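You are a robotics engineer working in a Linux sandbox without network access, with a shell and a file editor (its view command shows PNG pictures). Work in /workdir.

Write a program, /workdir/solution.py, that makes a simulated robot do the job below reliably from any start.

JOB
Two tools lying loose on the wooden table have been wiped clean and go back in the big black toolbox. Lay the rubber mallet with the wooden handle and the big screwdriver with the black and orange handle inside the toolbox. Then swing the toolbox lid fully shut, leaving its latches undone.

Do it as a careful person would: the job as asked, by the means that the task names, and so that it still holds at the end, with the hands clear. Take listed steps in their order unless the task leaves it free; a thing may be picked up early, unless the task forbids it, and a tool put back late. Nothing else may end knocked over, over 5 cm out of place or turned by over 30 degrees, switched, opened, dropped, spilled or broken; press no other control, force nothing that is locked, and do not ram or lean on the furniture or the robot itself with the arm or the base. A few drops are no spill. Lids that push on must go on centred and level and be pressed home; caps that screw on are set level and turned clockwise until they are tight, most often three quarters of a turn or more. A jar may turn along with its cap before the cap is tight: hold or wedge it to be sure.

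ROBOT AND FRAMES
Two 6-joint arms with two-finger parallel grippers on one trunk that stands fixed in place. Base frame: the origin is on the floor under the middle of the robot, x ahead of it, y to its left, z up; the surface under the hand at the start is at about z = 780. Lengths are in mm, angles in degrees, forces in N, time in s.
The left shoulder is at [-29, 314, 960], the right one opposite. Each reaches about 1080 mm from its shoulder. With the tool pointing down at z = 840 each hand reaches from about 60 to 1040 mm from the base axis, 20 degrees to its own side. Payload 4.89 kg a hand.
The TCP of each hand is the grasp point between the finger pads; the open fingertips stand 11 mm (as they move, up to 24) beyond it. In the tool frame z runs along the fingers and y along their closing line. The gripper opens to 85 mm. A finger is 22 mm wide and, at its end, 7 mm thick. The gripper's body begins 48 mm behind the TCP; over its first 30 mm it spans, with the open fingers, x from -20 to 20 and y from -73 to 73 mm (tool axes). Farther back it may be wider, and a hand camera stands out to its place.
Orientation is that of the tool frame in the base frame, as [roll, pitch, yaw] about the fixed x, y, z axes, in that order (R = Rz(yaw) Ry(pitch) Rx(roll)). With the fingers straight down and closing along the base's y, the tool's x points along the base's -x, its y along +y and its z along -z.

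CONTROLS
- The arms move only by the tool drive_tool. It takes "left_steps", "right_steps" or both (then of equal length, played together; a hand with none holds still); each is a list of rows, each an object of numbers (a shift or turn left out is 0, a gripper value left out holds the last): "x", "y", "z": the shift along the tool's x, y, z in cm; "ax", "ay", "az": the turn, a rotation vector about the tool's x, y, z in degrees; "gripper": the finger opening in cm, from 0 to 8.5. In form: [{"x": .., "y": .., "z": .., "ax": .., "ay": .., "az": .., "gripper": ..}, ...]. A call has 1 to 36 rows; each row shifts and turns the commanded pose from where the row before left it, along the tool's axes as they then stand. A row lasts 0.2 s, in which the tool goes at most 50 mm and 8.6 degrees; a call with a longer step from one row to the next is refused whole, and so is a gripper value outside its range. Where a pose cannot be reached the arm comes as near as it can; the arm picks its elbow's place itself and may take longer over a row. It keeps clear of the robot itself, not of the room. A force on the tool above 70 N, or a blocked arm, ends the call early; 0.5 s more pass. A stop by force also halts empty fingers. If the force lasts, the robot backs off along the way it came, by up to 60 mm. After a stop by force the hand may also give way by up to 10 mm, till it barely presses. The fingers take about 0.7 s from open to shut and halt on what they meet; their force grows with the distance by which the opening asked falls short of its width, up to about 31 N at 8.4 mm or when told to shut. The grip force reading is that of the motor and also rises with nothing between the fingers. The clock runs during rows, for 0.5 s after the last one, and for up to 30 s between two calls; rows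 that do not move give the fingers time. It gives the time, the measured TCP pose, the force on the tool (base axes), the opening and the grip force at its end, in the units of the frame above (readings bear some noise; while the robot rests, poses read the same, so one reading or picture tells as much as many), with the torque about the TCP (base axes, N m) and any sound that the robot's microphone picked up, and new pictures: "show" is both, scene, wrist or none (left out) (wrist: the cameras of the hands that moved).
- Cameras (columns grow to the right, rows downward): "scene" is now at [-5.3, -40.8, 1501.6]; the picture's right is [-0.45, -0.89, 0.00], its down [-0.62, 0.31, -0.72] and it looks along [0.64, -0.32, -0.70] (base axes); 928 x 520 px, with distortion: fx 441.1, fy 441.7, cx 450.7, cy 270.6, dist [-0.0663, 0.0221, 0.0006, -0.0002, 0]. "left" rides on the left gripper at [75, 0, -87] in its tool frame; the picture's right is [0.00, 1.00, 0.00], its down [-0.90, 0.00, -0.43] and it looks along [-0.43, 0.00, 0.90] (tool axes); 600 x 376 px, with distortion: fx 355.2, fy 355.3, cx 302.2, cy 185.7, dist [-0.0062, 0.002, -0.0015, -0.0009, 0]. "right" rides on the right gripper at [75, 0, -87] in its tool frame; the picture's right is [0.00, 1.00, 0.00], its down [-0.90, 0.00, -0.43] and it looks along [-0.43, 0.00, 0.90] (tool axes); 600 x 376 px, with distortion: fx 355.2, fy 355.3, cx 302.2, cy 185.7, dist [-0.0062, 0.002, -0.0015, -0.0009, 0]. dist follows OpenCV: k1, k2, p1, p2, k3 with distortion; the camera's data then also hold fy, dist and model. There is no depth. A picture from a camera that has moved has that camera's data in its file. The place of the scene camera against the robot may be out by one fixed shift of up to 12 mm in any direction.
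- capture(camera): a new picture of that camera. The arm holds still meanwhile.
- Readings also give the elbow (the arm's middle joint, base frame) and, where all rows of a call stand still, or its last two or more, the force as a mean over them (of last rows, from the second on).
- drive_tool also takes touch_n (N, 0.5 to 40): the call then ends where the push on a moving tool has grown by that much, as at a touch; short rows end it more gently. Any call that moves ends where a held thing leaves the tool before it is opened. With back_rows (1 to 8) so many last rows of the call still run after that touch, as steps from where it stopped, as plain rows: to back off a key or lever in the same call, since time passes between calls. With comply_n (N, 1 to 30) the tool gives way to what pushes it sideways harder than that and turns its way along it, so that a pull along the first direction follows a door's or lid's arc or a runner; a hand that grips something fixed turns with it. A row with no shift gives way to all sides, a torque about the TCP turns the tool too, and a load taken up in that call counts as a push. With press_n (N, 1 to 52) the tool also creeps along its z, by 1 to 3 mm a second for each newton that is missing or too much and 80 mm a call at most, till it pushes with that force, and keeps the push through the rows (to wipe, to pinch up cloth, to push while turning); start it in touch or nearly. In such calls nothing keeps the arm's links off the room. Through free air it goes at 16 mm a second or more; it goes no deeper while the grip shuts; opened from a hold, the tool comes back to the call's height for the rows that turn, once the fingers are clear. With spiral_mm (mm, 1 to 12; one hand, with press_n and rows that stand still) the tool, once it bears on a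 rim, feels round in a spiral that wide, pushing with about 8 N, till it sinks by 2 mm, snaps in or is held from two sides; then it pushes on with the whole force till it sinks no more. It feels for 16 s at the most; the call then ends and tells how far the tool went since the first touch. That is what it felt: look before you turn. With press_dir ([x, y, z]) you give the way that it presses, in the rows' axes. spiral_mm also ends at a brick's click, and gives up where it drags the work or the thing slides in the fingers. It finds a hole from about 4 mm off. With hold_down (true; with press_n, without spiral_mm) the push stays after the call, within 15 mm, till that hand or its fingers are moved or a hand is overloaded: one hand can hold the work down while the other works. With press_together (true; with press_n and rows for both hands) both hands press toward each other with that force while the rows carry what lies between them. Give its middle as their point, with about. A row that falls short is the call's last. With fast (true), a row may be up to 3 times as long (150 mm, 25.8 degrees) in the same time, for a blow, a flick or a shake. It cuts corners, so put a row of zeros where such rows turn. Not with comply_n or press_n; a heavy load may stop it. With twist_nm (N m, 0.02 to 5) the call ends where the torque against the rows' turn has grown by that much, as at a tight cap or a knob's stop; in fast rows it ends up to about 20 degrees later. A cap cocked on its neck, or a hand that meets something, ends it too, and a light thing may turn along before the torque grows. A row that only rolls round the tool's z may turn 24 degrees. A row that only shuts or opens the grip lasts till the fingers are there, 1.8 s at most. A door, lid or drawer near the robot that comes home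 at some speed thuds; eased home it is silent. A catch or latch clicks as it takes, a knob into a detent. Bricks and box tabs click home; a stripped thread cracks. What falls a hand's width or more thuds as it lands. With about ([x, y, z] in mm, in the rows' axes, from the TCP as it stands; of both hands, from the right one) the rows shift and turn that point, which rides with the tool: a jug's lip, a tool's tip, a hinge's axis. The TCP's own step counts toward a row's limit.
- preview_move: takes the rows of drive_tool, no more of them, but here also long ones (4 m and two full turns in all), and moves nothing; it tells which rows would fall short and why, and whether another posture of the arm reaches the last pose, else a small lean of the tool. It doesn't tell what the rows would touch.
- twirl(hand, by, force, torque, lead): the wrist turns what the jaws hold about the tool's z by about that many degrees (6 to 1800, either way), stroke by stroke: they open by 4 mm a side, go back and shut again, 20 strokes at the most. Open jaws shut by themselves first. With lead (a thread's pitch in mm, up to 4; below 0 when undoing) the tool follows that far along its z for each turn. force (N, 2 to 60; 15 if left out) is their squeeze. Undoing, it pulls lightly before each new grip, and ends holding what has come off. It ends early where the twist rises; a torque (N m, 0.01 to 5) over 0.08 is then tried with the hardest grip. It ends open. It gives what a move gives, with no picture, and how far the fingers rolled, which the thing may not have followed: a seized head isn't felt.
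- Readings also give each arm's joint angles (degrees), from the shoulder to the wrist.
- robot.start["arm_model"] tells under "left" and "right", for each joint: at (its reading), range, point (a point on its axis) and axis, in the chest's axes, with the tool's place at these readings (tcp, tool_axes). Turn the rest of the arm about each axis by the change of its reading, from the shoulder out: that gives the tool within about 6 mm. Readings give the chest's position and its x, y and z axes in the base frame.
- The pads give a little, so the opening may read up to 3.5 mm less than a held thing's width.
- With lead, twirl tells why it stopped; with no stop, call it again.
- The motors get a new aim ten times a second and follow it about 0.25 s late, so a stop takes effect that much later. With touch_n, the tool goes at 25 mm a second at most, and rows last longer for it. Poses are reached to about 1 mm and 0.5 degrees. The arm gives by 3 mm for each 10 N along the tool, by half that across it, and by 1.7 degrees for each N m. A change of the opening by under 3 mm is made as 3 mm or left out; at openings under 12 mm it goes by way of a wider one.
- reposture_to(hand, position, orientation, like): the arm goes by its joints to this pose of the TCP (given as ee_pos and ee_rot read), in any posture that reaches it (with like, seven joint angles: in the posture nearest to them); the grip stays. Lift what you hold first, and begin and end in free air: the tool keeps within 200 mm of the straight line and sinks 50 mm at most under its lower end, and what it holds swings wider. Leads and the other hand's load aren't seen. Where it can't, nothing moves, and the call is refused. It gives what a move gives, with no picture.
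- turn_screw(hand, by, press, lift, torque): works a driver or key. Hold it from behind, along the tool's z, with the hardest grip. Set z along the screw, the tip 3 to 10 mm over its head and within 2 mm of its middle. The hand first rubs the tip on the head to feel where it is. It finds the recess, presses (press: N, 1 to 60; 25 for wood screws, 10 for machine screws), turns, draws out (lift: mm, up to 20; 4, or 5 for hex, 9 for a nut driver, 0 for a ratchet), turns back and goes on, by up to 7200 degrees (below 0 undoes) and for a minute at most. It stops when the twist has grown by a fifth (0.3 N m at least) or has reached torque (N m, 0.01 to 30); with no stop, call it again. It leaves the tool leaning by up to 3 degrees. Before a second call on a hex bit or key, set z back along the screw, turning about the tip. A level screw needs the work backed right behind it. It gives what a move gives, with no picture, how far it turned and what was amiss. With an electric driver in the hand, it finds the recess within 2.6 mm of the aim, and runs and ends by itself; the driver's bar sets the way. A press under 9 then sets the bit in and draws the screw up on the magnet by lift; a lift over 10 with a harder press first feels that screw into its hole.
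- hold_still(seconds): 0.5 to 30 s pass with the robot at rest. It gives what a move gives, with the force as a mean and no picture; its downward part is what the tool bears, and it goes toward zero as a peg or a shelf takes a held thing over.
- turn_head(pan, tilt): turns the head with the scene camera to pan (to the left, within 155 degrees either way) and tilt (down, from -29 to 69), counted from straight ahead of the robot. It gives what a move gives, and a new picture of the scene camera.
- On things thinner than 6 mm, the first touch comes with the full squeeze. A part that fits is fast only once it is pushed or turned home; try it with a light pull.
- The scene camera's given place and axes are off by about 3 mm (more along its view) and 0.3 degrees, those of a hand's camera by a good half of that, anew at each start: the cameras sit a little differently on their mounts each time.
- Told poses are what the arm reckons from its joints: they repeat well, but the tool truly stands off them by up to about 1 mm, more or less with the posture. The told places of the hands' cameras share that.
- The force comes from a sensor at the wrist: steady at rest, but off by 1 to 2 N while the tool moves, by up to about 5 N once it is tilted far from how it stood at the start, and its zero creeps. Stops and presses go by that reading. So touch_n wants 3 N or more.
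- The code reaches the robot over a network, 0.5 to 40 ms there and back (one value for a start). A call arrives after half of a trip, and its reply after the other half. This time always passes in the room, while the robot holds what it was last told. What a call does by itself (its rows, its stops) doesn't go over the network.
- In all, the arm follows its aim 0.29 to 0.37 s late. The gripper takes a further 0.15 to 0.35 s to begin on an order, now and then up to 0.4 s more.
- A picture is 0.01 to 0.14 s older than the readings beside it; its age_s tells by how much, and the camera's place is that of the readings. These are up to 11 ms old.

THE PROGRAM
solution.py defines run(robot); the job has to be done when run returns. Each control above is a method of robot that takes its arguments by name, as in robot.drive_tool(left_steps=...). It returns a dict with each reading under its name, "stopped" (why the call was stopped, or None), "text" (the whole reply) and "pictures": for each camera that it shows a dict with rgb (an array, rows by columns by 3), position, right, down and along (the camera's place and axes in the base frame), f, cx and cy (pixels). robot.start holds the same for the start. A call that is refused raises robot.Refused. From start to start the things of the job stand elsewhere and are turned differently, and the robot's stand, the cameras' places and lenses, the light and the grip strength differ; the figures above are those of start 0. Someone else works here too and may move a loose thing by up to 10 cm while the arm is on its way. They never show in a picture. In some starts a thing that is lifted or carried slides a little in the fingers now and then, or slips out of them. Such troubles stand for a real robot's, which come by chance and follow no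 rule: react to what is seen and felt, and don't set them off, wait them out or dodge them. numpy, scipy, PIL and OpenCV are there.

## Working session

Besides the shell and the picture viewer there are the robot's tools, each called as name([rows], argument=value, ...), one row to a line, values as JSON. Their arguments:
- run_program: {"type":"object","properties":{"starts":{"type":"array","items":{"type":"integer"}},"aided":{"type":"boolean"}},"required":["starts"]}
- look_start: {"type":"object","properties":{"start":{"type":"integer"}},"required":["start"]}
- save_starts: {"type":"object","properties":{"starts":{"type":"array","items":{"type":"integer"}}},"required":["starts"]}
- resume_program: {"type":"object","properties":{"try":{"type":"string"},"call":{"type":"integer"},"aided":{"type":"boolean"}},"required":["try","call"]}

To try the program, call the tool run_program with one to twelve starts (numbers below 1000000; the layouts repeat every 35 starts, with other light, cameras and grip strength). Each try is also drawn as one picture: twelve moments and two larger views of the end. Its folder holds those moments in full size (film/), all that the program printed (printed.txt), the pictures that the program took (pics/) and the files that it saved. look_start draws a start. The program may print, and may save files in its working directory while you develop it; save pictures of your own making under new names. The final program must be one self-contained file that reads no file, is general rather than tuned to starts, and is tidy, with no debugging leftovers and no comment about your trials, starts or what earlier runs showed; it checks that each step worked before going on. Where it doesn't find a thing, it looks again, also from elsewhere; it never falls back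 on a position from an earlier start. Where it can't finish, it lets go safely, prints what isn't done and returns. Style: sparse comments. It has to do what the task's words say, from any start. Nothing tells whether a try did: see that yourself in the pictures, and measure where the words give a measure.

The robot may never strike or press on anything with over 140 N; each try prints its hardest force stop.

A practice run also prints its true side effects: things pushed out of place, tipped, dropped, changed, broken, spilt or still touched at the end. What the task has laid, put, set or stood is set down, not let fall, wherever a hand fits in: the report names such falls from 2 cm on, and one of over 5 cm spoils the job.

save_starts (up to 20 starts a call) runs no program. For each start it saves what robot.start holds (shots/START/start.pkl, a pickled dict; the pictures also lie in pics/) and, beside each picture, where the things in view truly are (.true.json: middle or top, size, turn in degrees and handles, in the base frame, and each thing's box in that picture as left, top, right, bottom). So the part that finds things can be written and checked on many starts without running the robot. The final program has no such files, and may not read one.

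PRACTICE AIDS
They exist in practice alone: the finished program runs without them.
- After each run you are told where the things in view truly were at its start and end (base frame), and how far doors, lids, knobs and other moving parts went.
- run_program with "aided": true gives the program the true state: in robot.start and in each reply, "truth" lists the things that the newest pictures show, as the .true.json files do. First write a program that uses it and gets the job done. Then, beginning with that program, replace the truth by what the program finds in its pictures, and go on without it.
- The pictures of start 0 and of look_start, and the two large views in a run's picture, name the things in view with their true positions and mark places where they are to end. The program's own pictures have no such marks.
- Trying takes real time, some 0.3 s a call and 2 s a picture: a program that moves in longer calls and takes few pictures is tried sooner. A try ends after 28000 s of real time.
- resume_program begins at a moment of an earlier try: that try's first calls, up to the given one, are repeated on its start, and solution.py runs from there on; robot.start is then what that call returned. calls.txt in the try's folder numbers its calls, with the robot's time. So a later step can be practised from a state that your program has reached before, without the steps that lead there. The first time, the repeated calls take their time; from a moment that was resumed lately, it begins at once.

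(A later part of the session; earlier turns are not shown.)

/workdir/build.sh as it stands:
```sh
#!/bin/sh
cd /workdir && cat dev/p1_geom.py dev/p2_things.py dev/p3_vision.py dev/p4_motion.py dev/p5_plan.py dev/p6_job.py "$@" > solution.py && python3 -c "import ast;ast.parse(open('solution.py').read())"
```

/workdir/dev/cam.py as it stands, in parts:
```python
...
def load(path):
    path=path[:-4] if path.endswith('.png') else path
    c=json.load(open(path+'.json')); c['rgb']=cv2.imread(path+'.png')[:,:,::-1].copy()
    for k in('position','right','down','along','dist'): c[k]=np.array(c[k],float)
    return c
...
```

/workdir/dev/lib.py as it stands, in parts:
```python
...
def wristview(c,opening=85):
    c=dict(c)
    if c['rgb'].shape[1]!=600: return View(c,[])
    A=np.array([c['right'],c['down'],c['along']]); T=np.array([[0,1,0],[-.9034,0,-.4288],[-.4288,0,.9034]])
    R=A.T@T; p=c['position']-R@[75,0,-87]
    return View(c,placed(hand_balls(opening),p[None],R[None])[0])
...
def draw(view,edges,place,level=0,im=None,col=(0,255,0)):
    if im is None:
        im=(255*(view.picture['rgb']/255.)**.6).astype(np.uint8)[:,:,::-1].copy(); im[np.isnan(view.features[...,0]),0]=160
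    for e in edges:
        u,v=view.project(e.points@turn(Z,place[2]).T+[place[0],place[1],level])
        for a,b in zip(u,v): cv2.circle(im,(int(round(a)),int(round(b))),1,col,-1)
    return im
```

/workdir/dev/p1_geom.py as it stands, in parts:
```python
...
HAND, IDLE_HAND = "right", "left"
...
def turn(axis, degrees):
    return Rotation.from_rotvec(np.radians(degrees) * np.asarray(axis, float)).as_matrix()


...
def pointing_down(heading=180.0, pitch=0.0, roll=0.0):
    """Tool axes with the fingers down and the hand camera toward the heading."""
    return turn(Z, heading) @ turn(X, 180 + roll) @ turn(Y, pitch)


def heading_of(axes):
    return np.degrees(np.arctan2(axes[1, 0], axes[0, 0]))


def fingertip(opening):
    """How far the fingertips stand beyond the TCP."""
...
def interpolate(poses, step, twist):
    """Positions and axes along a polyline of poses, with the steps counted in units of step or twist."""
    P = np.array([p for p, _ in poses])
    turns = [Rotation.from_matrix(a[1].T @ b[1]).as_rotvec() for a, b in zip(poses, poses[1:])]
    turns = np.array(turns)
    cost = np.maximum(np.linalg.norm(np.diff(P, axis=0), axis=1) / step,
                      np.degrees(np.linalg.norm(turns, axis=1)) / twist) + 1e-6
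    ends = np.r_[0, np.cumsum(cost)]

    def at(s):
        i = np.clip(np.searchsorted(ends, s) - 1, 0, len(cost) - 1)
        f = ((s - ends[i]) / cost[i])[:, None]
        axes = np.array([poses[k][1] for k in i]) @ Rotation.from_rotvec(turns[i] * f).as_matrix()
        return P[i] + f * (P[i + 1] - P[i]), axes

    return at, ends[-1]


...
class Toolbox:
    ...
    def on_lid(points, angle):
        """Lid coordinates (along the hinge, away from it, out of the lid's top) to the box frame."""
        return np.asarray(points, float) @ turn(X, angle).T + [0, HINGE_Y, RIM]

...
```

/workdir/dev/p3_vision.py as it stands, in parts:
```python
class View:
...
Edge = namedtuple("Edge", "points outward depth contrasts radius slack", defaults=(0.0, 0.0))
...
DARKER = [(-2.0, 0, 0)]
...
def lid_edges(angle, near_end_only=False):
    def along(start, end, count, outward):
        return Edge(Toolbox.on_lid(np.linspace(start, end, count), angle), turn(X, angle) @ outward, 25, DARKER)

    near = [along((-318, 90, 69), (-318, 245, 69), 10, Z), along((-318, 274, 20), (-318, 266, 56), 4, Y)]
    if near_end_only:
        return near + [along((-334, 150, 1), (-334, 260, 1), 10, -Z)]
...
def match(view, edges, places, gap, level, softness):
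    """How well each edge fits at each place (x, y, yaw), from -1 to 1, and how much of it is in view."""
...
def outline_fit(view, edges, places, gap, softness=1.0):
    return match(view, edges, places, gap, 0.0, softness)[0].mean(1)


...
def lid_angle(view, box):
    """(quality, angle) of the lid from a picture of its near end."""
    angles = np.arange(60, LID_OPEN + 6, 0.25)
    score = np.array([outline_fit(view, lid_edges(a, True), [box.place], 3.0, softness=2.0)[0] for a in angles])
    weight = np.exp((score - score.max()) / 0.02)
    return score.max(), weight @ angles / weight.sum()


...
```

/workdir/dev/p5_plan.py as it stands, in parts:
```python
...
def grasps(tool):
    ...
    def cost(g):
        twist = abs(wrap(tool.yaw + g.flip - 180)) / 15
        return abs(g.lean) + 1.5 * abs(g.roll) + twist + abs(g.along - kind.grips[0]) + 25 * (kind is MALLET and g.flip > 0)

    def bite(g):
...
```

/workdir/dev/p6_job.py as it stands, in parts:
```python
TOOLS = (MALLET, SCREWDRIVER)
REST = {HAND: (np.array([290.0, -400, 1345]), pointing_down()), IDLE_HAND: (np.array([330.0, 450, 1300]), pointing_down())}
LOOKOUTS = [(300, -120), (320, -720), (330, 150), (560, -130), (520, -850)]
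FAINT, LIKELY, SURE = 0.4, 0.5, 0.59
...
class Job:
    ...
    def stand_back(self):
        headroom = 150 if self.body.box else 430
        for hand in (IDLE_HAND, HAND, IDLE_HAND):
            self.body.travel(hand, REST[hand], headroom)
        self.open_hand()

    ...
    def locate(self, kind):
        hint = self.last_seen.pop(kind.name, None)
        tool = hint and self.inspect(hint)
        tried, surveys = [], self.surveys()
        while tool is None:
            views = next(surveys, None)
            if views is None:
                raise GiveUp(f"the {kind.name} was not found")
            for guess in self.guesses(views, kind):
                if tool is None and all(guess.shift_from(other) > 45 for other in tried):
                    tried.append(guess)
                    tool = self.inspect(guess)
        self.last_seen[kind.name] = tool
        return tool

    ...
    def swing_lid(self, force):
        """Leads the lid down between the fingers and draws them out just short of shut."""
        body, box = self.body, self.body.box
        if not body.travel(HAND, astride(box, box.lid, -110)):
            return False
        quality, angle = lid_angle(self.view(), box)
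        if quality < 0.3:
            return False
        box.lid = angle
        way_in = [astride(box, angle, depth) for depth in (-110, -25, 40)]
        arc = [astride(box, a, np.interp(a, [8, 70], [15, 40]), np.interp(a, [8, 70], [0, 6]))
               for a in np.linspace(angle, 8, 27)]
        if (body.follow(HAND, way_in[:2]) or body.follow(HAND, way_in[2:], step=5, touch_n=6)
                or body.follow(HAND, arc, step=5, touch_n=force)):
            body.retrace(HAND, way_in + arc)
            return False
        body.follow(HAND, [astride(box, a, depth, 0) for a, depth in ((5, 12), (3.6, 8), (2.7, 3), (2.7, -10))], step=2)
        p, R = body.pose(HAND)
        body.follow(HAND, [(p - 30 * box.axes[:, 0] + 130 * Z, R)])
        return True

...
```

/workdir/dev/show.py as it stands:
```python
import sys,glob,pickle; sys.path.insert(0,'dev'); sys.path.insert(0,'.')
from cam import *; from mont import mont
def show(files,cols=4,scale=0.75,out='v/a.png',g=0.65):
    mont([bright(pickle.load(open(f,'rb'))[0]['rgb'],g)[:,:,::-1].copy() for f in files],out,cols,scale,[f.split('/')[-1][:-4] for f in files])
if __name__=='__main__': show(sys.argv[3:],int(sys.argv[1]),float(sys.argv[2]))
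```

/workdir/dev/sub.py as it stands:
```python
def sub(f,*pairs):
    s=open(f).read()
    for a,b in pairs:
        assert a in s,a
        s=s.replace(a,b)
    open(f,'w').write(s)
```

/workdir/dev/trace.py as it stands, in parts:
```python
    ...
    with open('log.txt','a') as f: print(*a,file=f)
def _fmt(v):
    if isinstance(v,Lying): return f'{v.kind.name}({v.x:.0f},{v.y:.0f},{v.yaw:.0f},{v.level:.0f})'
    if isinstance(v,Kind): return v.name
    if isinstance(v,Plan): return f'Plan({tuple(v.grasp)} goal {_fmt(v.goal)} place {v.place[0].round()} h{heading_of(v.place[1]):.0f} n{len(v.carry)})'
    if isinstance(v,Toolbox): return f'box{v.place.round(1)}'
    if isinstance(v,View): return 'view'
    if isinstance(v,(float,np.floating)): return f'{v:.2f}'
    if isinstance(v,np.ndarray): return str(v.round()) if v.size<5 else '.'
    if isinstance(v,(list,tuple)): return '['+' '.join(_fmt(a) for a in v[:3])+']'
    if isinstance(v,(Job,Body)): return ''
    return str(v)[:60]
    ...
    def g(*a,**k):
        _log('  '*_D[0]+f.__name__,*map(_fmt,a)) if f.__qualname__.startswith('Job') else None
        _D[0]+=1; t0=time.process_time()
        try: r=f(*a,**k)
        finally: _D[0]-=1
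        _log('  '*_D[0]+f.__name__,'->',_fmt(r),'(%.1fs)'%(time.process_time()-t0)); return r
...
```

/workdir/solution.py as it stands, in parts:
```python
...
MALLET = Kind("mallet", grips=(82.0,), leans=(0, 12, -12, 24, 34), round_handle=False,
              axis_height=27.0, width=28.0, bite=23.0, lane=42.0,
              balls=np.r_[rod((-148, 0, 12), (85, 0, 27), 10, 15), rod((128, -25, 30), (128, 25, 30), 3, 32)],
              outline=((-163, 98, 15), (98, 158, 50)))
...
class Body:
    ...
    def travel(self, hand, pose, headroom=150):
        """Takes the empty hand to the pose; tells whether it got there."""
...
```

```bash
cd /workdir && cut -c1-190 runs/013_start83/log.txt | sed -n 15,140p
```

```text
sightings -> [[0.66 screwdriver(337,83,98,780)] [0.66 screwdriver(337,83,98,780)] [0.40 screwdriver(1021,-196,-63,780)]] (0.2s)
stow  mallet
  locate  mallet
    inspect  mallet(503,-492,-80,780)
      . r n15 t14.5 [521.3, -602.4, 1040.2] [179.9, 0.1, -80.5] F [0.1, -0.1, 0.1] w 85.1 0.0 
      pic 4
      sightings -> [[0.85 mallet(503,-484,-80,780)] [0.85 mallet(503,-484,-80,780)] [0.44 mallet(552,-729,104,780)]] (0.4s)
    inspect -> mallet(503,-484,-80,780) (0.4s)
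  locate -> mallet(503,-484,-80,780) (0.4s)
FAULT box box[ 8.713e+02 -3.978e+02  1.000e-01]
  choose_plan  mallet(503,-484,-80,780) []
  choose_plan -> None (0.4s)
stow  screwdriver
  locate  screwdriver
    inspect  screwdriver(328,81,98,780)
      . r n12 t19.4 [521.7, -602.0, 1240.1] [179.9, 0.1, -80.6] F [0.1, -0.3, 0.0] w 85.1 0.1 
      . r n25 t25.1 [310.1, 190.9, 1037.9] [-180.0, 0.1, 98.5] F [-0.1, -0.5, 0.2] w 85.1 0.0 
      . r n3 t26.4 [312.2, 191.8, 1040.0] [180.0, 0.0, 98.1] F [0.2, -0.3, 0.1] w 85.1 0.1 
      pic 5
      sightings -> [[0.69 screwdriver(335,85,99,780)] [0.69 screwdriver(335,85,99,780)]] (0.0s)
    inspect -> screwdriver(335,85,99,780) (1.1s)
  locate -> screwdriver(335,85,99,780) (1.1s)
  choose_plan  screwdriver(335,85,99,780) []
  choose_plan -> Plan((-58.0, 0, 0, 0) goal screwdriver(711,-430,180,784) place [ 769. -425.  818.] h-180 n13) (0.2s)
  take  screwdriver(335,85,99,780) [[344.  28. 807.] .]
    . r n1 t27.9 [312.1, 191.8, 1040.0] [180.0, 0.0, 98.1] F [0.0, -0.4, 0.2] w 56.4 0.0 
    . r n8 t30.4 [344.7, 27.6, 876.3] [179.9, 0.0, 98.5] F [0.2, 0.0, 0.1] w 56.4 0.1 
    pic 6
    likeness -> 0.88 (0.0s)
    . r n16 t34.3 [344.1, 28.3, 806.9] [179.9, 0.1, 98.5] F [0.0, -0.2, 0.8] w 56.4 0.0 ('touch_n', 8) 
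    pic 7
    likeness -> 0.84 (0.0s)
    . r n1 t36.4 [344.1, 28.3, 807.0] [179.9, 0.1, 98.9] F [0.0, -0.4, 0.7] w 34.3 39.6 
  take -> True (0.1s)
  bring  screwdriver Plan((-58.0, 0, 0, 0) goal screwdriver(711,-430,180,784) place [ 769. -425.  818.] h-180 n13)
    . r n5 t38.1 [344.2, 28.1, 851.4] [179.9, 0.1, 98.9] F [0.3, -0.1, -1.3] w 34.3 39.4 
    . r n29 t44.6 [768.0, -416.3, 1018.9] [-166.2, -0.2, 179.7] F [-0.2, 0.2, 0.0] w 34.3 40.2 
    . r n22 t51.6 [769.7, -414.1, 862.3] [-166.0, -0.2, -179.8] F [0.0, 0.1, 0.7] w 34.3 39.7 ('touch_n', 10) 
    lower  screwdriver [[ 769. -425.  818.] .]
      . r n16 t54.4 [769.5, -422.0, 834.6] [-165.9, 0.2, -179.8] F [0.8, -0.5, 2.0] w 34.3 40.1 ('touch_n', 8) STOP stopped in row 11 (right hand): the force on the tool changed by as much a
      . r n12 t57.5 [770.3, -421.4, 834.2] [-165.9, 0.6, -179.8] F [-2.5, -0.2, 13.0] w 34.3 40.0 ('press_n', 14) ('press_dir', [0.0034906514152237317, 0.2436135276000032, 0.9698661064925299
    lower -> True (0.0s)
    . r n1 t59.1 [770.2, -421.4, 834.2] [-165.9, 0.6, -179.8] F [-0.1, 0.3, 1.2] w 49.5 0.1 
    . r n12 t62.2 [770.6, -410.7, 1027.4] [-166.1, 0.2, -179.8] F [-0.3, 0.0, 1.2] w 50.2 0.1 
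  bring -> True (0.0s)
  . r n9 t64.7 [542.4, -397.8, 1231.7] [-179.6, -0.1, -179.9] F [-0.1, -0.2, -0.2] w 49.5 0.1 
  . r n1 t66.2 [542.4, -397.8, 1231.7] [-179.6, -0.1, -179.9] F [-0.1, -0.2, -0.4] w 85.1 0.1 
  pic 8
  refine_box -> [0.49 box[ 8.361e+02 -3.977e+02  1.000e-01]] (0.1s)
  find_box 
    . r n9 t68.8 [289.6, -399.2, 1344.9] [179.9, -0.2, -179.9] F [0.0, -0.3, 0.3] w 85.1 0.0 
    pic 9 scene
    pic 10
    find_box -> [0.62 box[ 9.393e+02 -3.922e+02 -9.000e-01]] (0.3s)
    . r n10 t72.8 [610.0, -388.0, 1231.9] [179.7, 0.0, 179.1] F [0.0, -0.1, 0.1] w 85.1 0.0 
    pic 11
    refine_box -> [0.89 box[ 951. -398.    0.]] (0.1s)
  find_box -> [view view] (0.5s)
  pic 12
  lies_in_box  view screwdriver
    sightings -> [[0.44 screwdriver(1006,-145,-53,780)] [0.43 screwdriver(925,-101,108,780)] [0.43 screwdriver(701,-423,176,784)]] (0.2s)
  lies_in_box -> False (0.2s)
  locate  screwdriver
    inspect  screwdriver(711,-430,180,784)
      . r n7 t75.2 [599.7, -430.7, 1040.2] [-179.8, 0.1, 179.7] F [-0.2, -0.2, 0.3] w 85.1 0.0 
      pic 13
      sightings -> [[0.37 screwdriver(790,-115,-152,780)] [0.37 screwdriver(765,-137,-12,780)] [0.36 screwdriver(766,-137,-10,780)]] (0.1s)
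    inspect -> None (0.2s)
    . r n12 t78.4 [289.9, -401.4, 1343.7] [-180.0, 0.1, -179.9] F [-0.2, -0.2, 0.2] w 85.1 0.0 
    pic 14
    pic 15 scene
    sightings -> [[0.40 screwdriver(1021,-196,-64,780)] [0.38 screwdriver(911,-116,19,780)] [0.35 screwdriver(1041,-35,-123,780)]] (0.2s)
    sightings -> [[0.51 screwdriver(1207,-50,15,780)] [0.46 screwdriver(1151,-167,-62,780)] [0.46 screwdriver(1151,-167,-62,780)]] (0.3s)
    inspect  screwdriver(1207,-50,15,780)
    inspect -> None (0.0s)
    . r n10 t82.7 [621.3, -397.3, 1231.8] [-180.0, -0.1, -179.8] F [-0.4, -0.1, 0.5] w 85.1 0.1 
    pic 16
    refine_box -> [0.89 box[ 951.  -398.1   -0. ]] (0.1s)
    sightings -> [[0.43 screwdriver(1121,-178,-159,780)] [0.43 screwdriver(1120,-178,-159,780)] [0.43 screwdriver(968,-185,-18,780)]] (0.2s)
    . r n12 t86.1 [299.4, -119.9, 1260.0] [-180.0, 0.0, -179.9] F [-0.2, -0.5, -0.1] w 85.1 0.0 
    pic 17
    pic 18 scene
    sightings -> [[0.41 screwdriver(939,-190,60,784)] [0.40 screwdriver(843,-118,66,780)] [0.39 screwdriver(908,-201,142,780)]] (0.2s)
    sightings -> [[0.45 screwdriver(1203,-43,10,780)] [0.43 screwdriver(912,-144,122,780)] [0.37 screwdriver(872,-168,-110,780)]] (0.3s)
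    . r n17 t90.7 [318.8, -720.8, 1258.9] [-180.0, 0.0, 180.0] F [-0.1, -0.2, -0.2] w 85.1 0.1 
    pic 19
    pic 20 scene
    sightings -> [[0.32 screwdriver(766,-159,-101,780)] [0.30 screwdriver(426,-494,-15,780)] [0.24 screwdriver(791,-553,-93,784)]] (0.1s)
    sightings -> [[0.50 screwdriver(1207,-50,15,780)] [0.46 screwdriver(1147,-167,-63,780)] [0.46 screwdriver(1148,-167,-63,780)]] (0.3s)
    . r n22 t96.3 [332.4, 150.2, 1261.5] [-180.0, 0.1, 179.8] F [-0.3, -0.2, 0.2] w 85.1 0.1 
    pic 21
    pic 22 scene
    sightings -> [[0.39 screwdriver(743,-389,128,784)] [0.37 screwdriver(906,-119,-15,780)] [0.37 screwdriver(903,-168,-83,780)]] (0.2s)
    sightings -> [[0.46 screwdriver(1152,-168,-61,780)] [0.46 screwdriver(1151,-168,-62,780)] [0.41 screwdriver(1192,-124,53,780)]] (0.3s)
    . r n11 t99.6 [560.7, -130.2, 1260.0] [-180.0, 0.1, 179.8] F [0.0, 0.0, 0.2] w 85.1 0.1 
    pic 23
    pic 24 scene
    sightings -> [[0.50 screwdriver(1206,-26,27,780)] [0.47 screwdriver(1192,-118,68,780)] [0.45 screwdriver(950,-205,137,784)]] (0.3s)
    sightings -> [[0.50 screwdriver(1207,-51,15,780)] [0.47 screwdriver(1148,-167,-63,780)] [0.47 screwdriver(1148,-167,-63,780)]] (0.3s)
    inspect  screwdriver(1206,-26,27,780)
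    inspect -> None (0.0s)
    . r n19 t104.8 [522.8, -849.8, 1258.6] [179.9, 0.0, -179.7] F [-0.2, 0.0, 0.4] w 85.1 0.1 
    . r n3 t106.0 [520.2, -849.1, 1259.7] [-180.0, 0.0, 179.8] F [0.2, -0.3, 0.2] w 85.1 0.1 
    pic 25
    pic 26 scene
    sightings -> [[0.23 screwdriver(906,-191,92,784)] [0.22 screwdriver(898,-384,-56,784)] [0.19 screwdriver(504,-524,116,780)]] (0.1s)
    sightings -> [[0.50 screwdriver(1207,-51,14,780)] [0.45 screwdriver(1150,-167,-62,780)] [0.45 screwdriver(1152,-168,-61,780)]] (0.3s)
    . r n14 t110.0 [289.0, -400.8, 1345.8] [-179.9, -0.3, -179.7] F [-0.1, -0.4, 0.0] w 85.1 0.1 
    pic 27 scene
    sightings -> [[0.48 screwdriver(1149,-170,-64,780)] [0.48 screwdriver(1149,-170,-64,780)] [0.44 screwdriver(1204,-103,-26,780)]] (0.3s)
    pic 28 scene
    sightings -> [[0.50 screwdriver(1210,-61,-1,780)] [0.48 screwdriver(1198,-100,-22,780)] [0.45 screwdriver(1150,-168,-66,780)]] (0.3s)
    pic 29 scene
    sightings -> [[0.51 screwdriver(1156,-173,-63,780)] [0.50 screwdriver(1208,-131,55,780)] [0.47 screwdriver(879,-169,140,780)]] (0.3s)
    inspect  screwdriver(1156,-173,-63,780)
      . r n19 t120.8 [951.3, -280.8, 1042.4] [-179.8, 20.1, -152.8] F [-0.8, -0.4, -1.3] w 85.1 0.1 
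      pic 30
      sightings -> [[0.50 screwdriver(1118,8,159,780)] [0.48 screwdriver(1121,-176,-158,780)] [0.45 screwdriver(1122,-374,135,784)]] (0.2s)
    inspect -> None (0.2s)
. r n11 t123.9 [621.3, -399.3, 1230.6] [179.8, 0.2, 180.0] F [0.0, 0.1, 0.4] w 85.1 0.0 
pic 31
refine_box -> [0.90 box[ 951.3 -398.1   -0. ]] (0.1s)
stow  mallet
  locate  mallet
    inspect  mallet(503,-484,-80,780)
      . r n15 t127.7 [521.3, -594.8, 1039.6] [-180.0, 0.2, -80.1] F [0.1, -0.1, 0.9] w 85.1 0.0 
```

View /workdir/runs/013_start83/film.png

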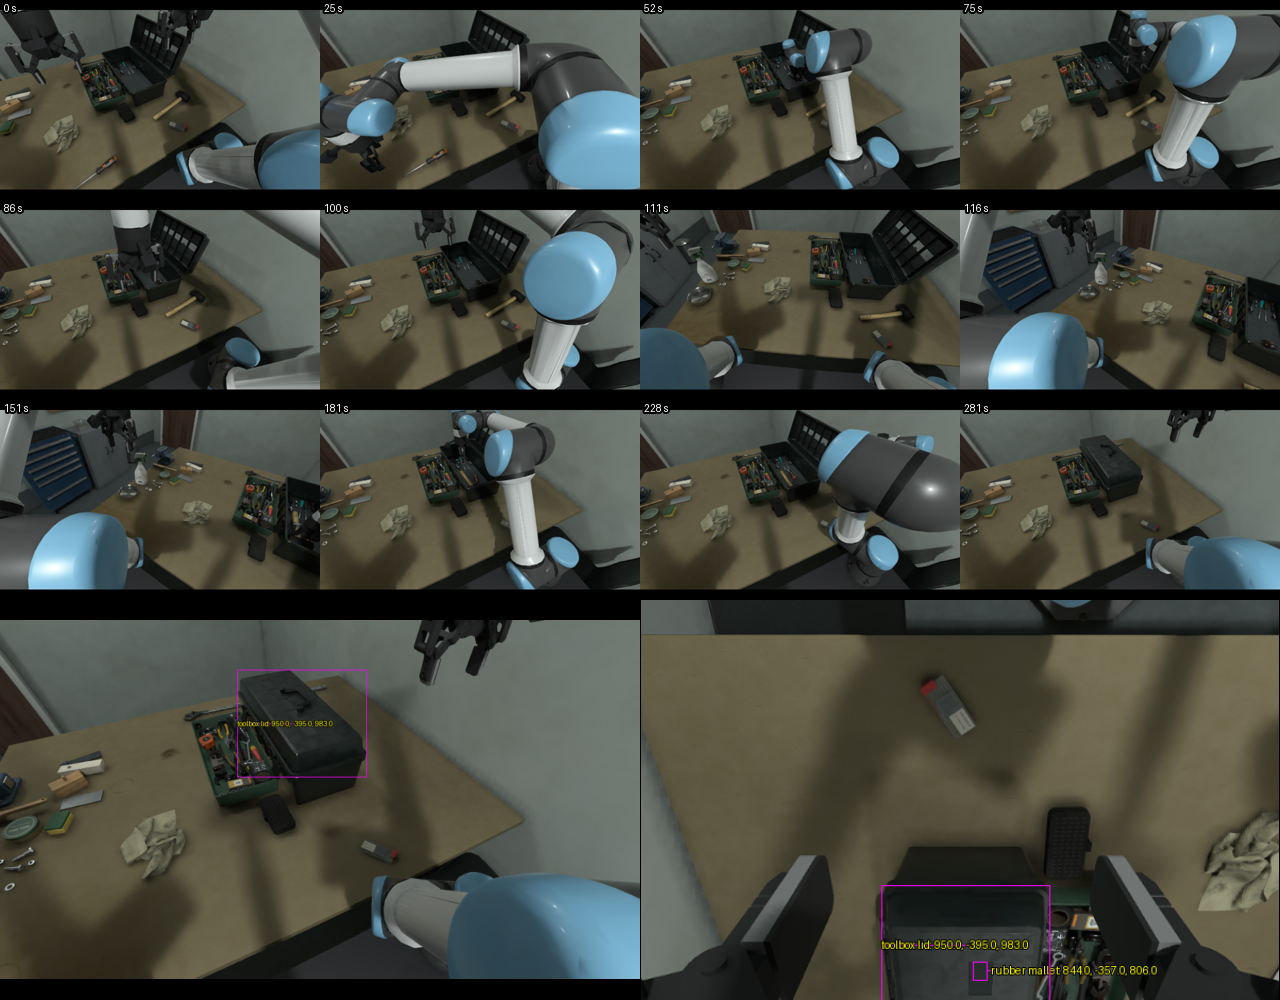

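```bash
cd /workdir && cut -c1-170 runs/013_start83/log.txt | sed -n 140,260p | grep -v '^ *\. '; python3 dev/show.py 3 0.85 runs/013_start83/p{12,13,35,36,37,38,39,40,41}.pkl
```

```text
      pic 32
      sightings -> [[0.85 mallet(504,-485,-80,780)] [0.85 mallet(504,-485,-80,780)] [0.85 mallet(504,-485,-80,780)]] (0.4s)
    inspect -> mallet(504,-485,-80,780) (0.4s)
  locate -> mallet(504,-485,-80,780) (0.4s)
  choose_plan  mallet(504,-485,-80,780) []
  choose_plan -> Plan((82.0, 0, 0, 0) goal mallet(841,-358,180,784) place [ 759. -358.  812.] h180 n13) (0.2s)
  take  mallet(504,-485,-80,780) [[ 517. -566.  808.] .]
    pic 33
    likeness -> 0.95 (0.0s)
    pic 34
    likeness -> 0.73 (0.0s)
  take -> True (0.0s)
  bring  mallet Plan((82.0, 0, 0, 0) goal mallet(841,-358,180,784) place [ 759. -358.  812.] h180 n13)
    lower  mallet [[ 759. -358.  812.] .]
    lower -> True (0.0s)
  bring -> True (0.0s)
  pic 35
  refine_box -> [0.90 box[ 951.4 -397.6    0. ]] (0.1s)
  lies_in_box  view mallet
    sightings -> [[0.74 mallet(846,-361,-179,784)] [0.74 mallet(846,-361,-179,784)] [0.74 mallet(846,-361,-179,784)]] (0.7s)
  lies_in_box -> True (0.7s)
stow -> None (1.5s)
stow  screwdriver
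  locate  screwdriver
    pic 36
    pic 37 scene
    sightings -> [[0.43 screwdriver(1021,-196,-63,780)] [0.42 screwdriver(768,-418,166,784)] [0.42 screwdriver(768,-418,166,784)]] (0.2s)
    sightings -> [[0.47 screwdriver(1149,-167,-63,780)] [0.46 screwdriver(1150,-167,-62,780)] [0.45 screwdriver(1200,-99,-26,780)]] (0.3s)
    pic 38
    refine_box -> [0.89 box[ 9.513e+02 -3.976e+02  1.000e-01]] (0.1s)
    sightings -> [[0.69 screwdriver(769,-417,167,784)] [0.69 screwdriver(769,-417,167,784)] [0.49 screwdriver(677,-216,-168,780)]] (0.2s)
    inspect  screwdriver(769,-417,167,784)
      pic 39
      sightings -> [[0.58 screwdriver(769,-417,166,784)] [0.58 screwdriver(769,-417,166,784)] [0.40 screwdriver(766,-259,-117,780)]] (0.2s)
      pic 40
      sightings -> [[0.58 screwdriver(765,-416,166,784)] [0.50 screwdriver(764,-422,170,784)] [0.38 screwdriver(670,-255,-156,780)]] (0.2s)
      pic 41
      sightings -> [[0.61 screwdriver(769,-418,167,784)] [0.61 screwdriver(769,-418,167,784)] [0.39 screwdriver(863,-137,30,780)]] (0.2s)
    inspect -> screwdriver(769,-418,167,784) (0.6s)
  locate -> screwdriver(769,-418,167,784) (1.5s)
  choose_plan  screwdriver(769,-418,167,784) []
  choose_plan -> Plan((-58.0, 0, 0, 11) goal screwdriver(851,-430,180,784) place [ 909. -425.  818.] h-180 n13) (0.2s)
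  take  screwdriver(769,-418,167,784) [[ 826. -428.  816.] .]
    pic 42
    likeness -> 0.89 (0.0s)
    pic 43
    likeness -> 0.80 (0.0s)
  take -> True (0.1s)
  bring  screwdriver Plan((-58.0, 0, 0, 11) goal screwdriver(851,-430,180,784) place [ 909. -425.  818.] h-180 n13)
    lower  screwdriver [[ 909. -425.  818.] .]
    lower -> True (0.0s)
  bring -> True (0.0s)
  pic 44
  refine_box -> [0.89 box[ 9.511e+02 -3.978e+02  1.000e-01]] (0.1s)
  lies_in_box  view screwdriver
    sightings -> [[0.74 screwdriver(973,-427,-0,784)] [0.74 screwdriver(973,-427,-0,784)] [0.45 screwdriver(1122,-178,-159,780)]] (0.2s)
  lies_in_box -> True (0.2s)
stow -> None (2.2s)
pic 45
refine_box -> [0.89 box[ 9.511e+02 -3.977e+02  1.000e-01]] (0.1s)
lies_in_box  view mallet
  sightings -> [[0.81 mallet(842,-360,179,784)] [0.81 mallet(842,-360,179,784)] [0.81 mallet(842,-360,179,784)]] (0.8s)
lies_in_box -> True (0.8s)
lies_in_box  view screwdriver
  sightings -> [[0.76 screwdriver(973,-427,0,784)] [0.76 screwdriver(973,-427,0,784)] [0.44 screwdriver(969,-185,-18,780)]] (0.2s)
lies_in_box -> True (0.2s)
swing_lid  20
  pic 46
  lid_angle -> [0.64 111.67] (0.1s)
swing_lid -> True (0.1s)
pic 47
refine_box -> [0.36 box[ 9.527e+02 -4.200e+02  7.000e-01]] (0.1s)
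lid_is_home 
lid_is_home -> True (0.0s)
```

View /workdir/v/a.png

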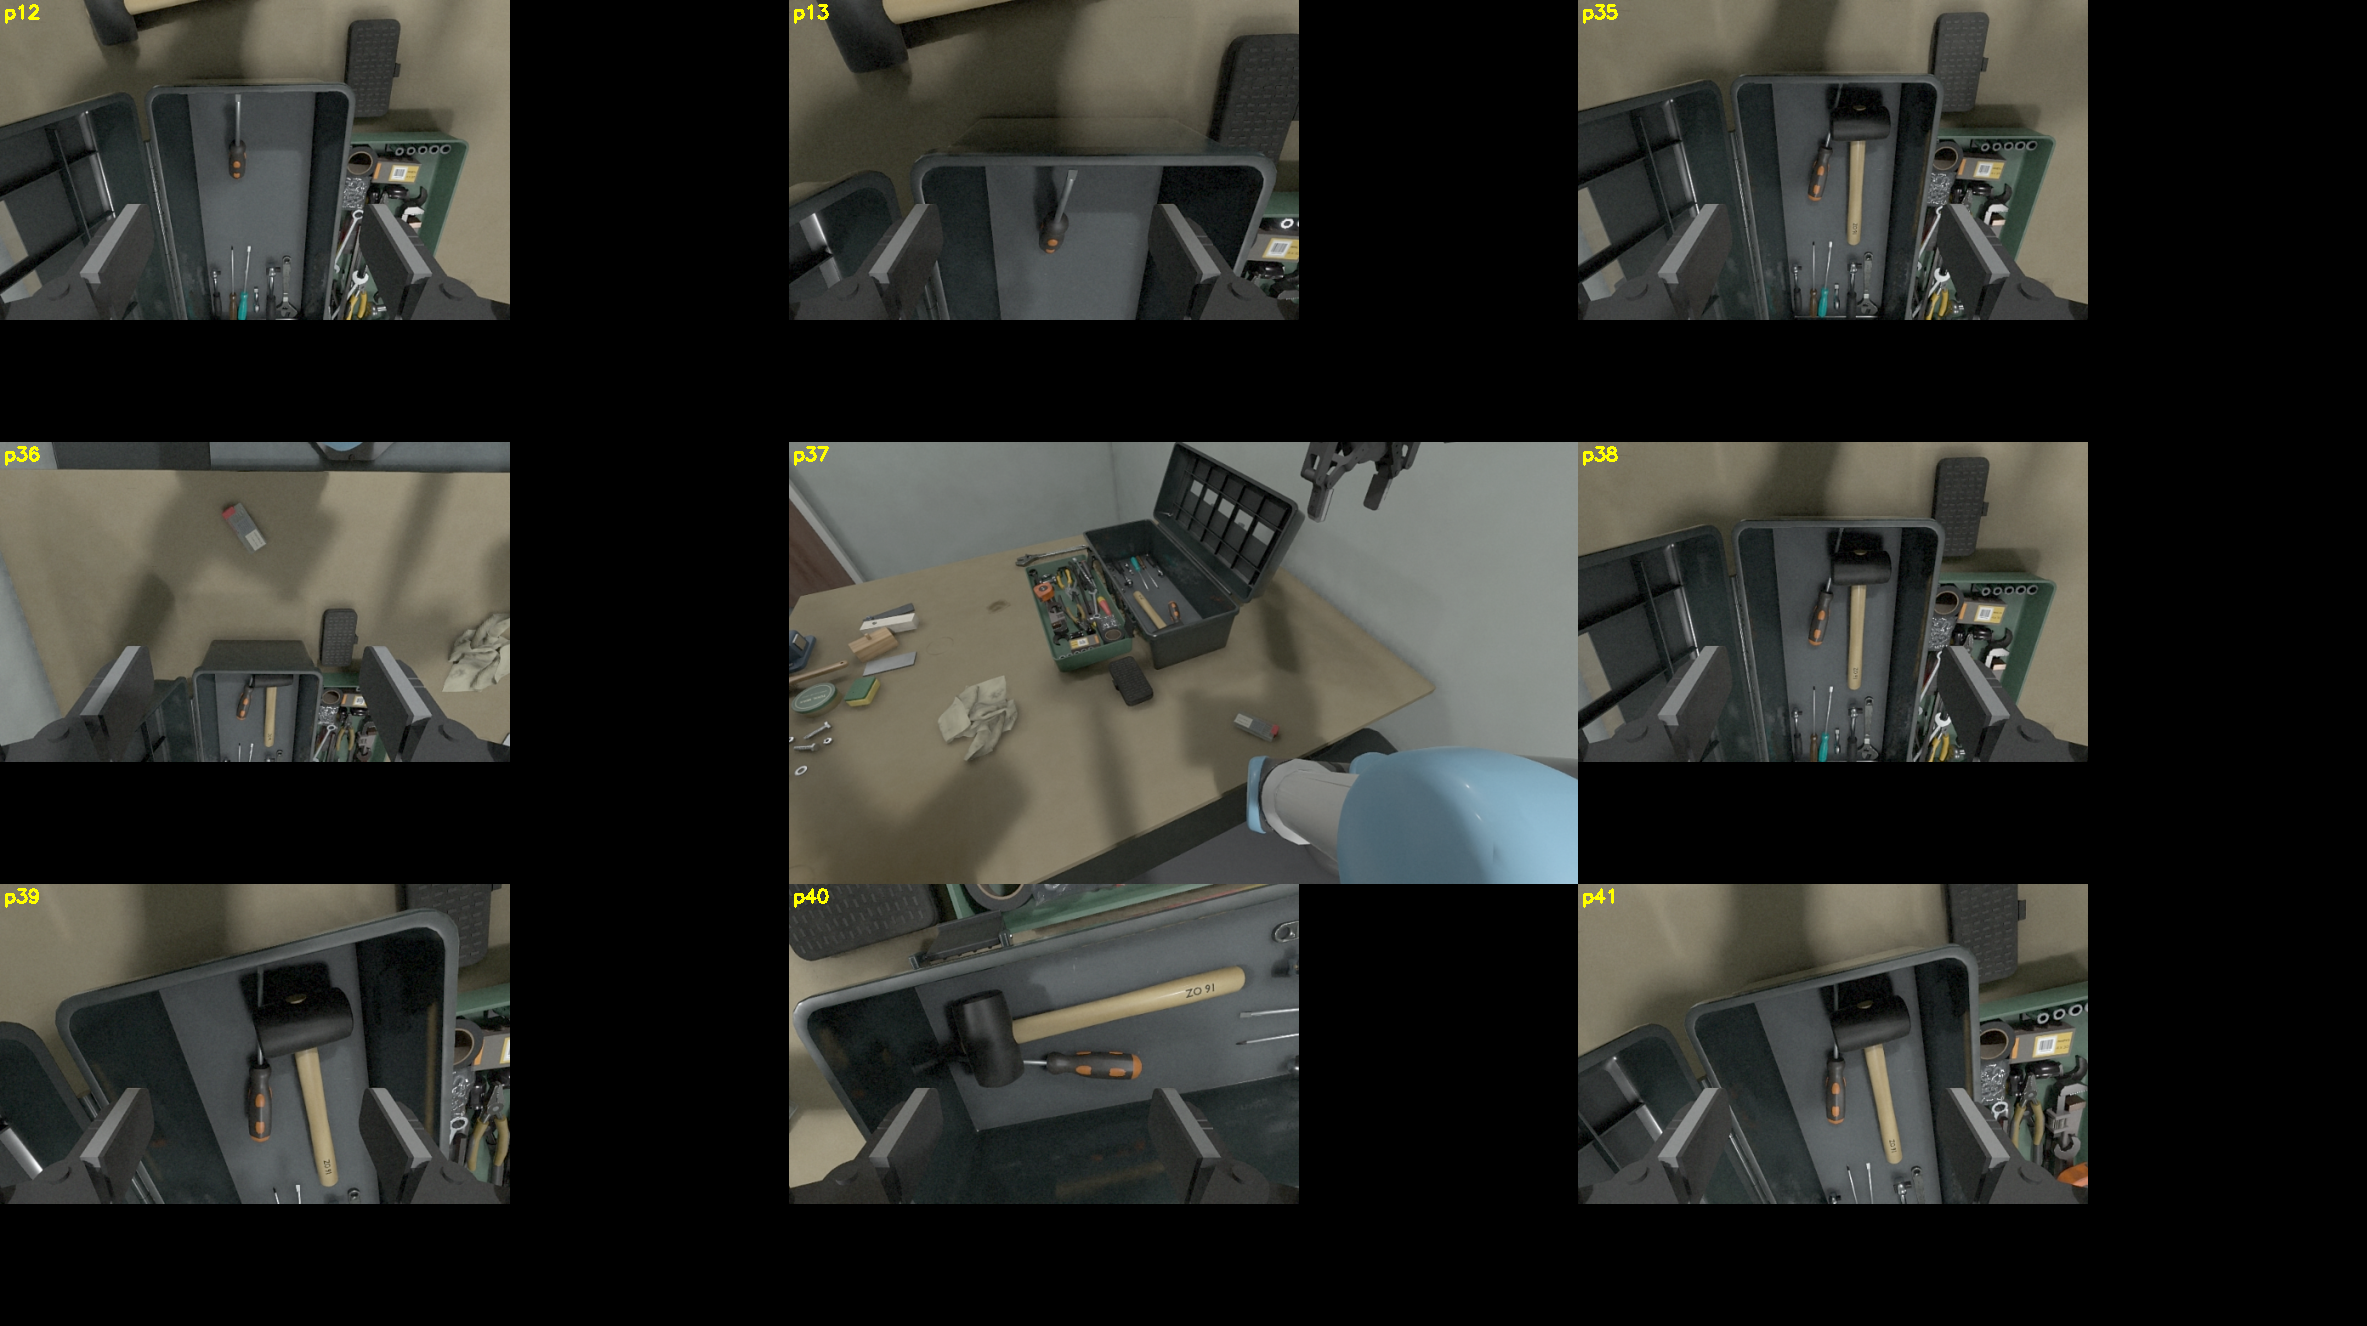

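```bash
cd /workdir && cat > dev/t21.py <<'E'
exec(open('dev/lib.py').read())
import re
np.set_printoptions(precision=2)
R=[]
for d in sorted(glob.glob('runs/01[012]_*')+glob.glob('runs/009_*')):
    L=open(d+'/log.txt').read().split('\n'); box=None
    for i,l in enumerate(L):
        m=re.search(r'refine_box -> \[0\.[89]\d box\[(.*?)\]',l)
        if m: box=Toolbox(*map(float,m.group(1).split()))
        if 'lid_angle' in l and 'FAULT box' not in ''.join(L):
            n=int(L[i-1].split()[1]); v=wristview(pickle.load(open(f'{d}/p{n:02d}.pkl','rb'))[0])
            q,a=lid_angle(v,box); R.append((q,a,d,v,box)); break
R.sort(key=lambda r:r[0]); ims=[]
print(np.array([r[0] for r in R]),np.array([r[1] for r in R]))
for q,a,d,v,box in R[:5]+R[-1:]:
    print(d,q,a,match(v,lid_edges(a,True),[box.place],3.,0,2.))
    ims.append(draw(v,lid_edges(a,True),box.place))
cv2.imwrite('v/a.png',np.vstack([np.hstack(ims[:3]),np.hstack(ims[3:])]))
E
python3 dev/t21.py
```

```text
[0.38 0.39 0.41 0.45 0.48 0.48 0.5  0.51 0.52 0.53 0.53 0.56 0.57 0.57 0.58 0.59 0.59 0.59 0.59 0.59 0.6  0.6  0.6  0.6  0.6  0.6  0.61 0.61 0.61 0.61 0.61 0.61 0.62
 0.62 0.63 0.63 0.63 0.64 0.64] [111.41 111.67 111.53 111.72 111.91 111.35 111.55 111.11 111.61 111.33 112.08 111.73 111.38 112.12 111.48 111.61 111.58 111.47 112.04 111.22 111.84 111.72 111.81 111.85
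 111.8  111.55 111.52 111.39 111.73 111.35 111.78 111.46 111.78 111.76 111.6  111.87 111.91 111.76 111.43]
runs/012_start74 0.37760532 111.41378286420175 (array([[0.53, 0.04, 0.56]], dtype=float32), array([[0.7, 1. , 1. ]]))
runs/010_start18 0.3916638 111.67363385933795 (array([[0.53, 0.03, 0.6 ]], dtype=float32), array([[0.7, 1. , 1. ]]))
runs/011_start40 0.40927646 111.52763504413592 (array([[0.54, 0.1 , 0.59]], dtype=float32), array([[0.7, 1. , 1. ]]))
runs/010_start4 0.44822392 111.72091708469813 (array([[0.53, 0.23, 0.58]], dtype=float32), array([[0.7, 1. , 1. ]]))
runs/010_start10 0.47696915 111.91397254475116 (array([[0.51, 0.35, 0.57]], dtype=float32), array([[0.7, 1. , 1. ]]))
runs/011_start46 0.6390028 111.42778715889938 (array([[0.53, 0.78, 0.6 ]], dtype=float32), array([[0.7, 1. , 1. ]]))
```

View /workdir/v/a.png

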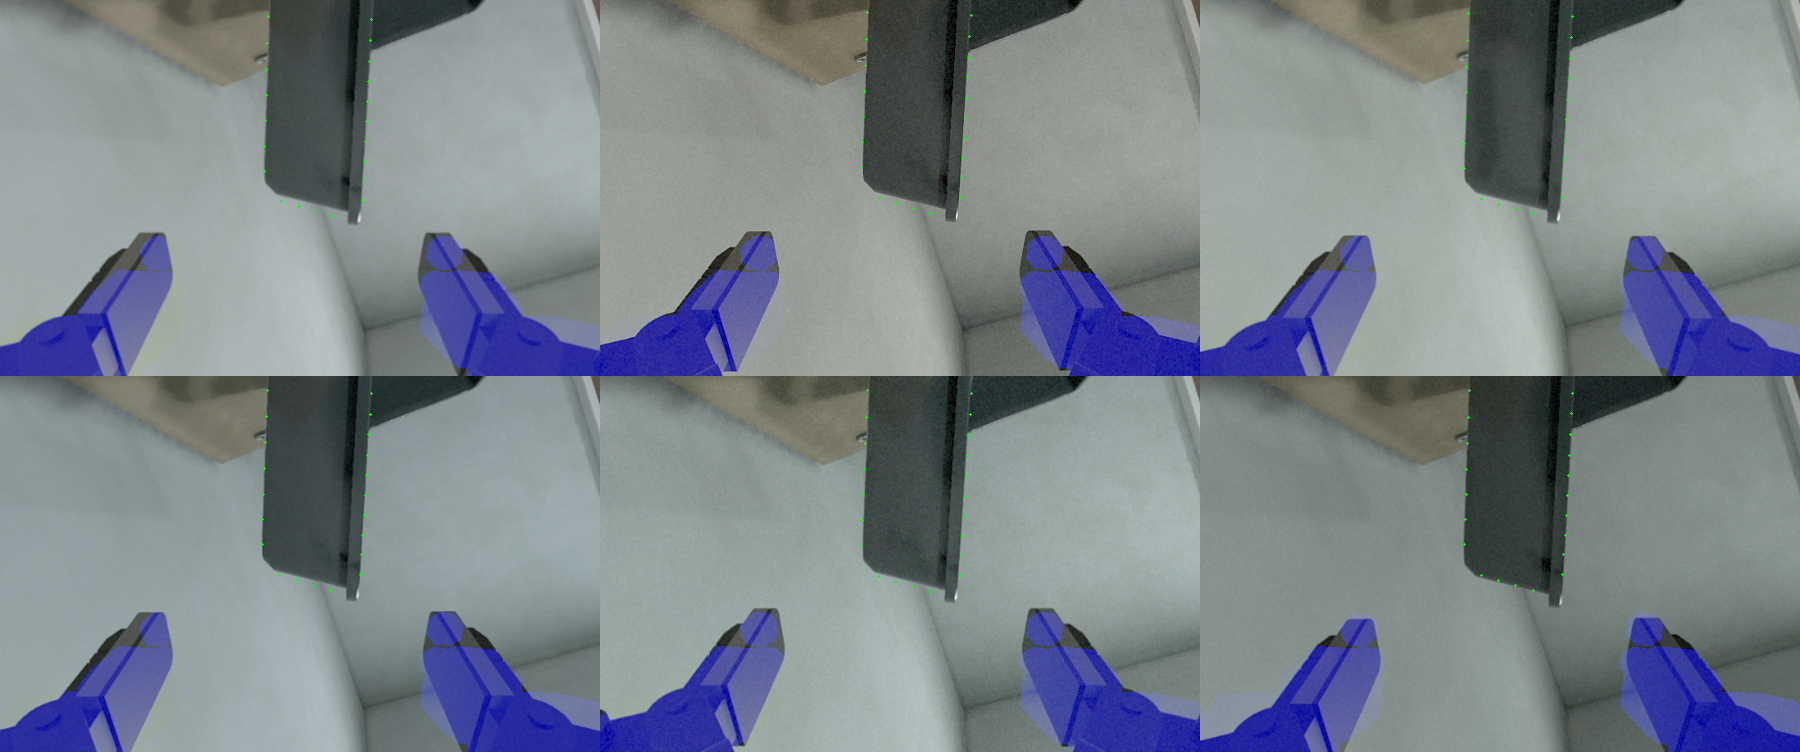

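```bash
cd /workdir && python3 - <<'E'
import sys; sys.path.insert(0,'dev')
from sub import sub
sub('dev/p3_vision.py',
('''    def along(start, end, count, outward):
        return Edge(Toolbox.on_lid(np.linspace(start, end, count), angle), turn(X, angle) @ outward, 25, DARKER)

    near = [along((-318, 90, 69), (-318, 245, 69), 10, Z), along((-318, 274, 20), (-318, 266, 56), 4, Y)]
''','''    def along(start, end, count, outward, slack=0.0):
        points = Toolbox.on_lid(np.linspace(start, end, count), angle)
        return Edge(points, turn(X, angle) @ outward, 25, DARKER, slack=slack)

    near = [along((-318, 90, 69), (-318, 245, 69), 10, Z), along((-318, 274, 20), (-318, 266, 56), 4, Y, 6)]
'''),
('''    score = np.array([outline_fit(view, lid_edges(a, True), [box.place], 3.0, softness=2.0)[0] for a in angles])''',
'''    score = np.concatenate([outline_fit(view, lid_edges(a, True), [box.place], 3.0, softness=2.0) for a in angles])'''))
sub('dev/p1_geom.py',('''def heading_of(axes):
    return np.degrees(np.arctan2(axes[1, 0], axes[0, 0]))


''',''),
('''    turns = [Rotation.from_matrix(a[1].T @ b[1]).as_rotvec() for a, b in zip(poses, poses[1:])]
    turns = np.array(turns)
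''','''    turns = np.array([Rotation.from_matrix(a[1].T @ b[1]).as_rotvec() for a, b in zip(poses, poses[1:])])
'''))
sub('dev/trace.py',('def _fmt(v):','def heading_of(axes): return np.degrees(np.arctan2(axes[1, 0], axes[0, 0]))\ndef _fmt(v):'))
sub('dev/p5_plan.py',('''        return abs(g.lean) + 1.5 * abs(g.roll) + twist + abs(g.along - kind.grips[0]) + 25 * (kind is MALLET and g.flip > 0)
''','''        head_behind_camera = kind is MALLET and g.flip > 0
        return abs(g.lean) + 1.5 * abs(g.roll) + twist + abs(g.along - kind.grips[0]) + 25 * head_behind_camera
'''))
sub('dev/p6_job.py',
('''REST = {HAND: (np.array([290.0, -400, 1345]), pointing_down()), IDLE_HAND: (np.array([330.0, 450, 1300]), pointing_down())}
''','''REST = {HAND: np.array([290.0, -400, 1345]), IDLE_HAND: np.array([330.0, 450, 1300])}
'''),
('self.body.travel(hand, REST[hand], headroom)','self.body.travel(hand, (REST[hand], pointing_down()), headroom)'),
('hint = self.last_seen.pop(kind.name, None)','hint = self.last_seen.get(kind.name)'),
('if quality < 0.3:\n            return False','if quality < 0.4:\n            return False'),
)
E
python3 dev/t21.py | head -3; ./build.sh; awk 'length>120{print FILENAME": "FNR": "length}' solution.py; python3 -m pyflakes solution.py 2>&1 | head; wc solution.py; grep -n '#' solution.py
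```

```text
[0.61 0.61 0.61 0.61 0.61 0.61 0.62 0.62 0.62 0.62 0.62 0.62 0.62 0.62 0.62 0.62 0.62 0.63 0.63 0.63 0.63 0.63 0.63 0.63 0.63 0.63 0.63 0.63 0.64 0.64 0.64 0.64 0.64
 0.64 0.64 0.64 0.64 0.65 0.66] [112.15 111.65 111.86 111.63 112.12 111.89 111.81 111.52 111.9  111.43 111.5  111.97 111.26 111.89 112.18 111.74 111.58 111.79 111.75 111.54 111.62 111.76 111.66 111.4
 111.77 111.78 111.39 111.39 111.21 111.46 111.5  111.93 111.59 111.92 111.67 111.75 111.59 111.41 111.47]
python3.13: No module named pyflakes
 1036  6000 48365 solution.py
11:# Lengths in mm, angles in degrees, forces in N. A pose is (position, 3x3 axes).
18:# Toolbox frame: x along its length, hinge on the -y side, origin under its middle.
204:# A tool's frame lies on its middle at the level of what it rests on, x toward the head or the tip.
205:# grips: places along the handle; leans: tilts of the wrist toward the handle's end; bite: how far the
206:# fingertips go past the handle's axis; lane: the preferred distance from the box's centre line.
286:# An edge of a model runs a radius away from its points, as the camera sees it, give or take its slack.
287:# Of its contrasts, which weight the features just inside minus those just outside, the best one counts.
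317:# The parts of each tool, all of which have to show.
890:            # A tool that has sagged in the fingers rests on one end, and is pressed level.
```

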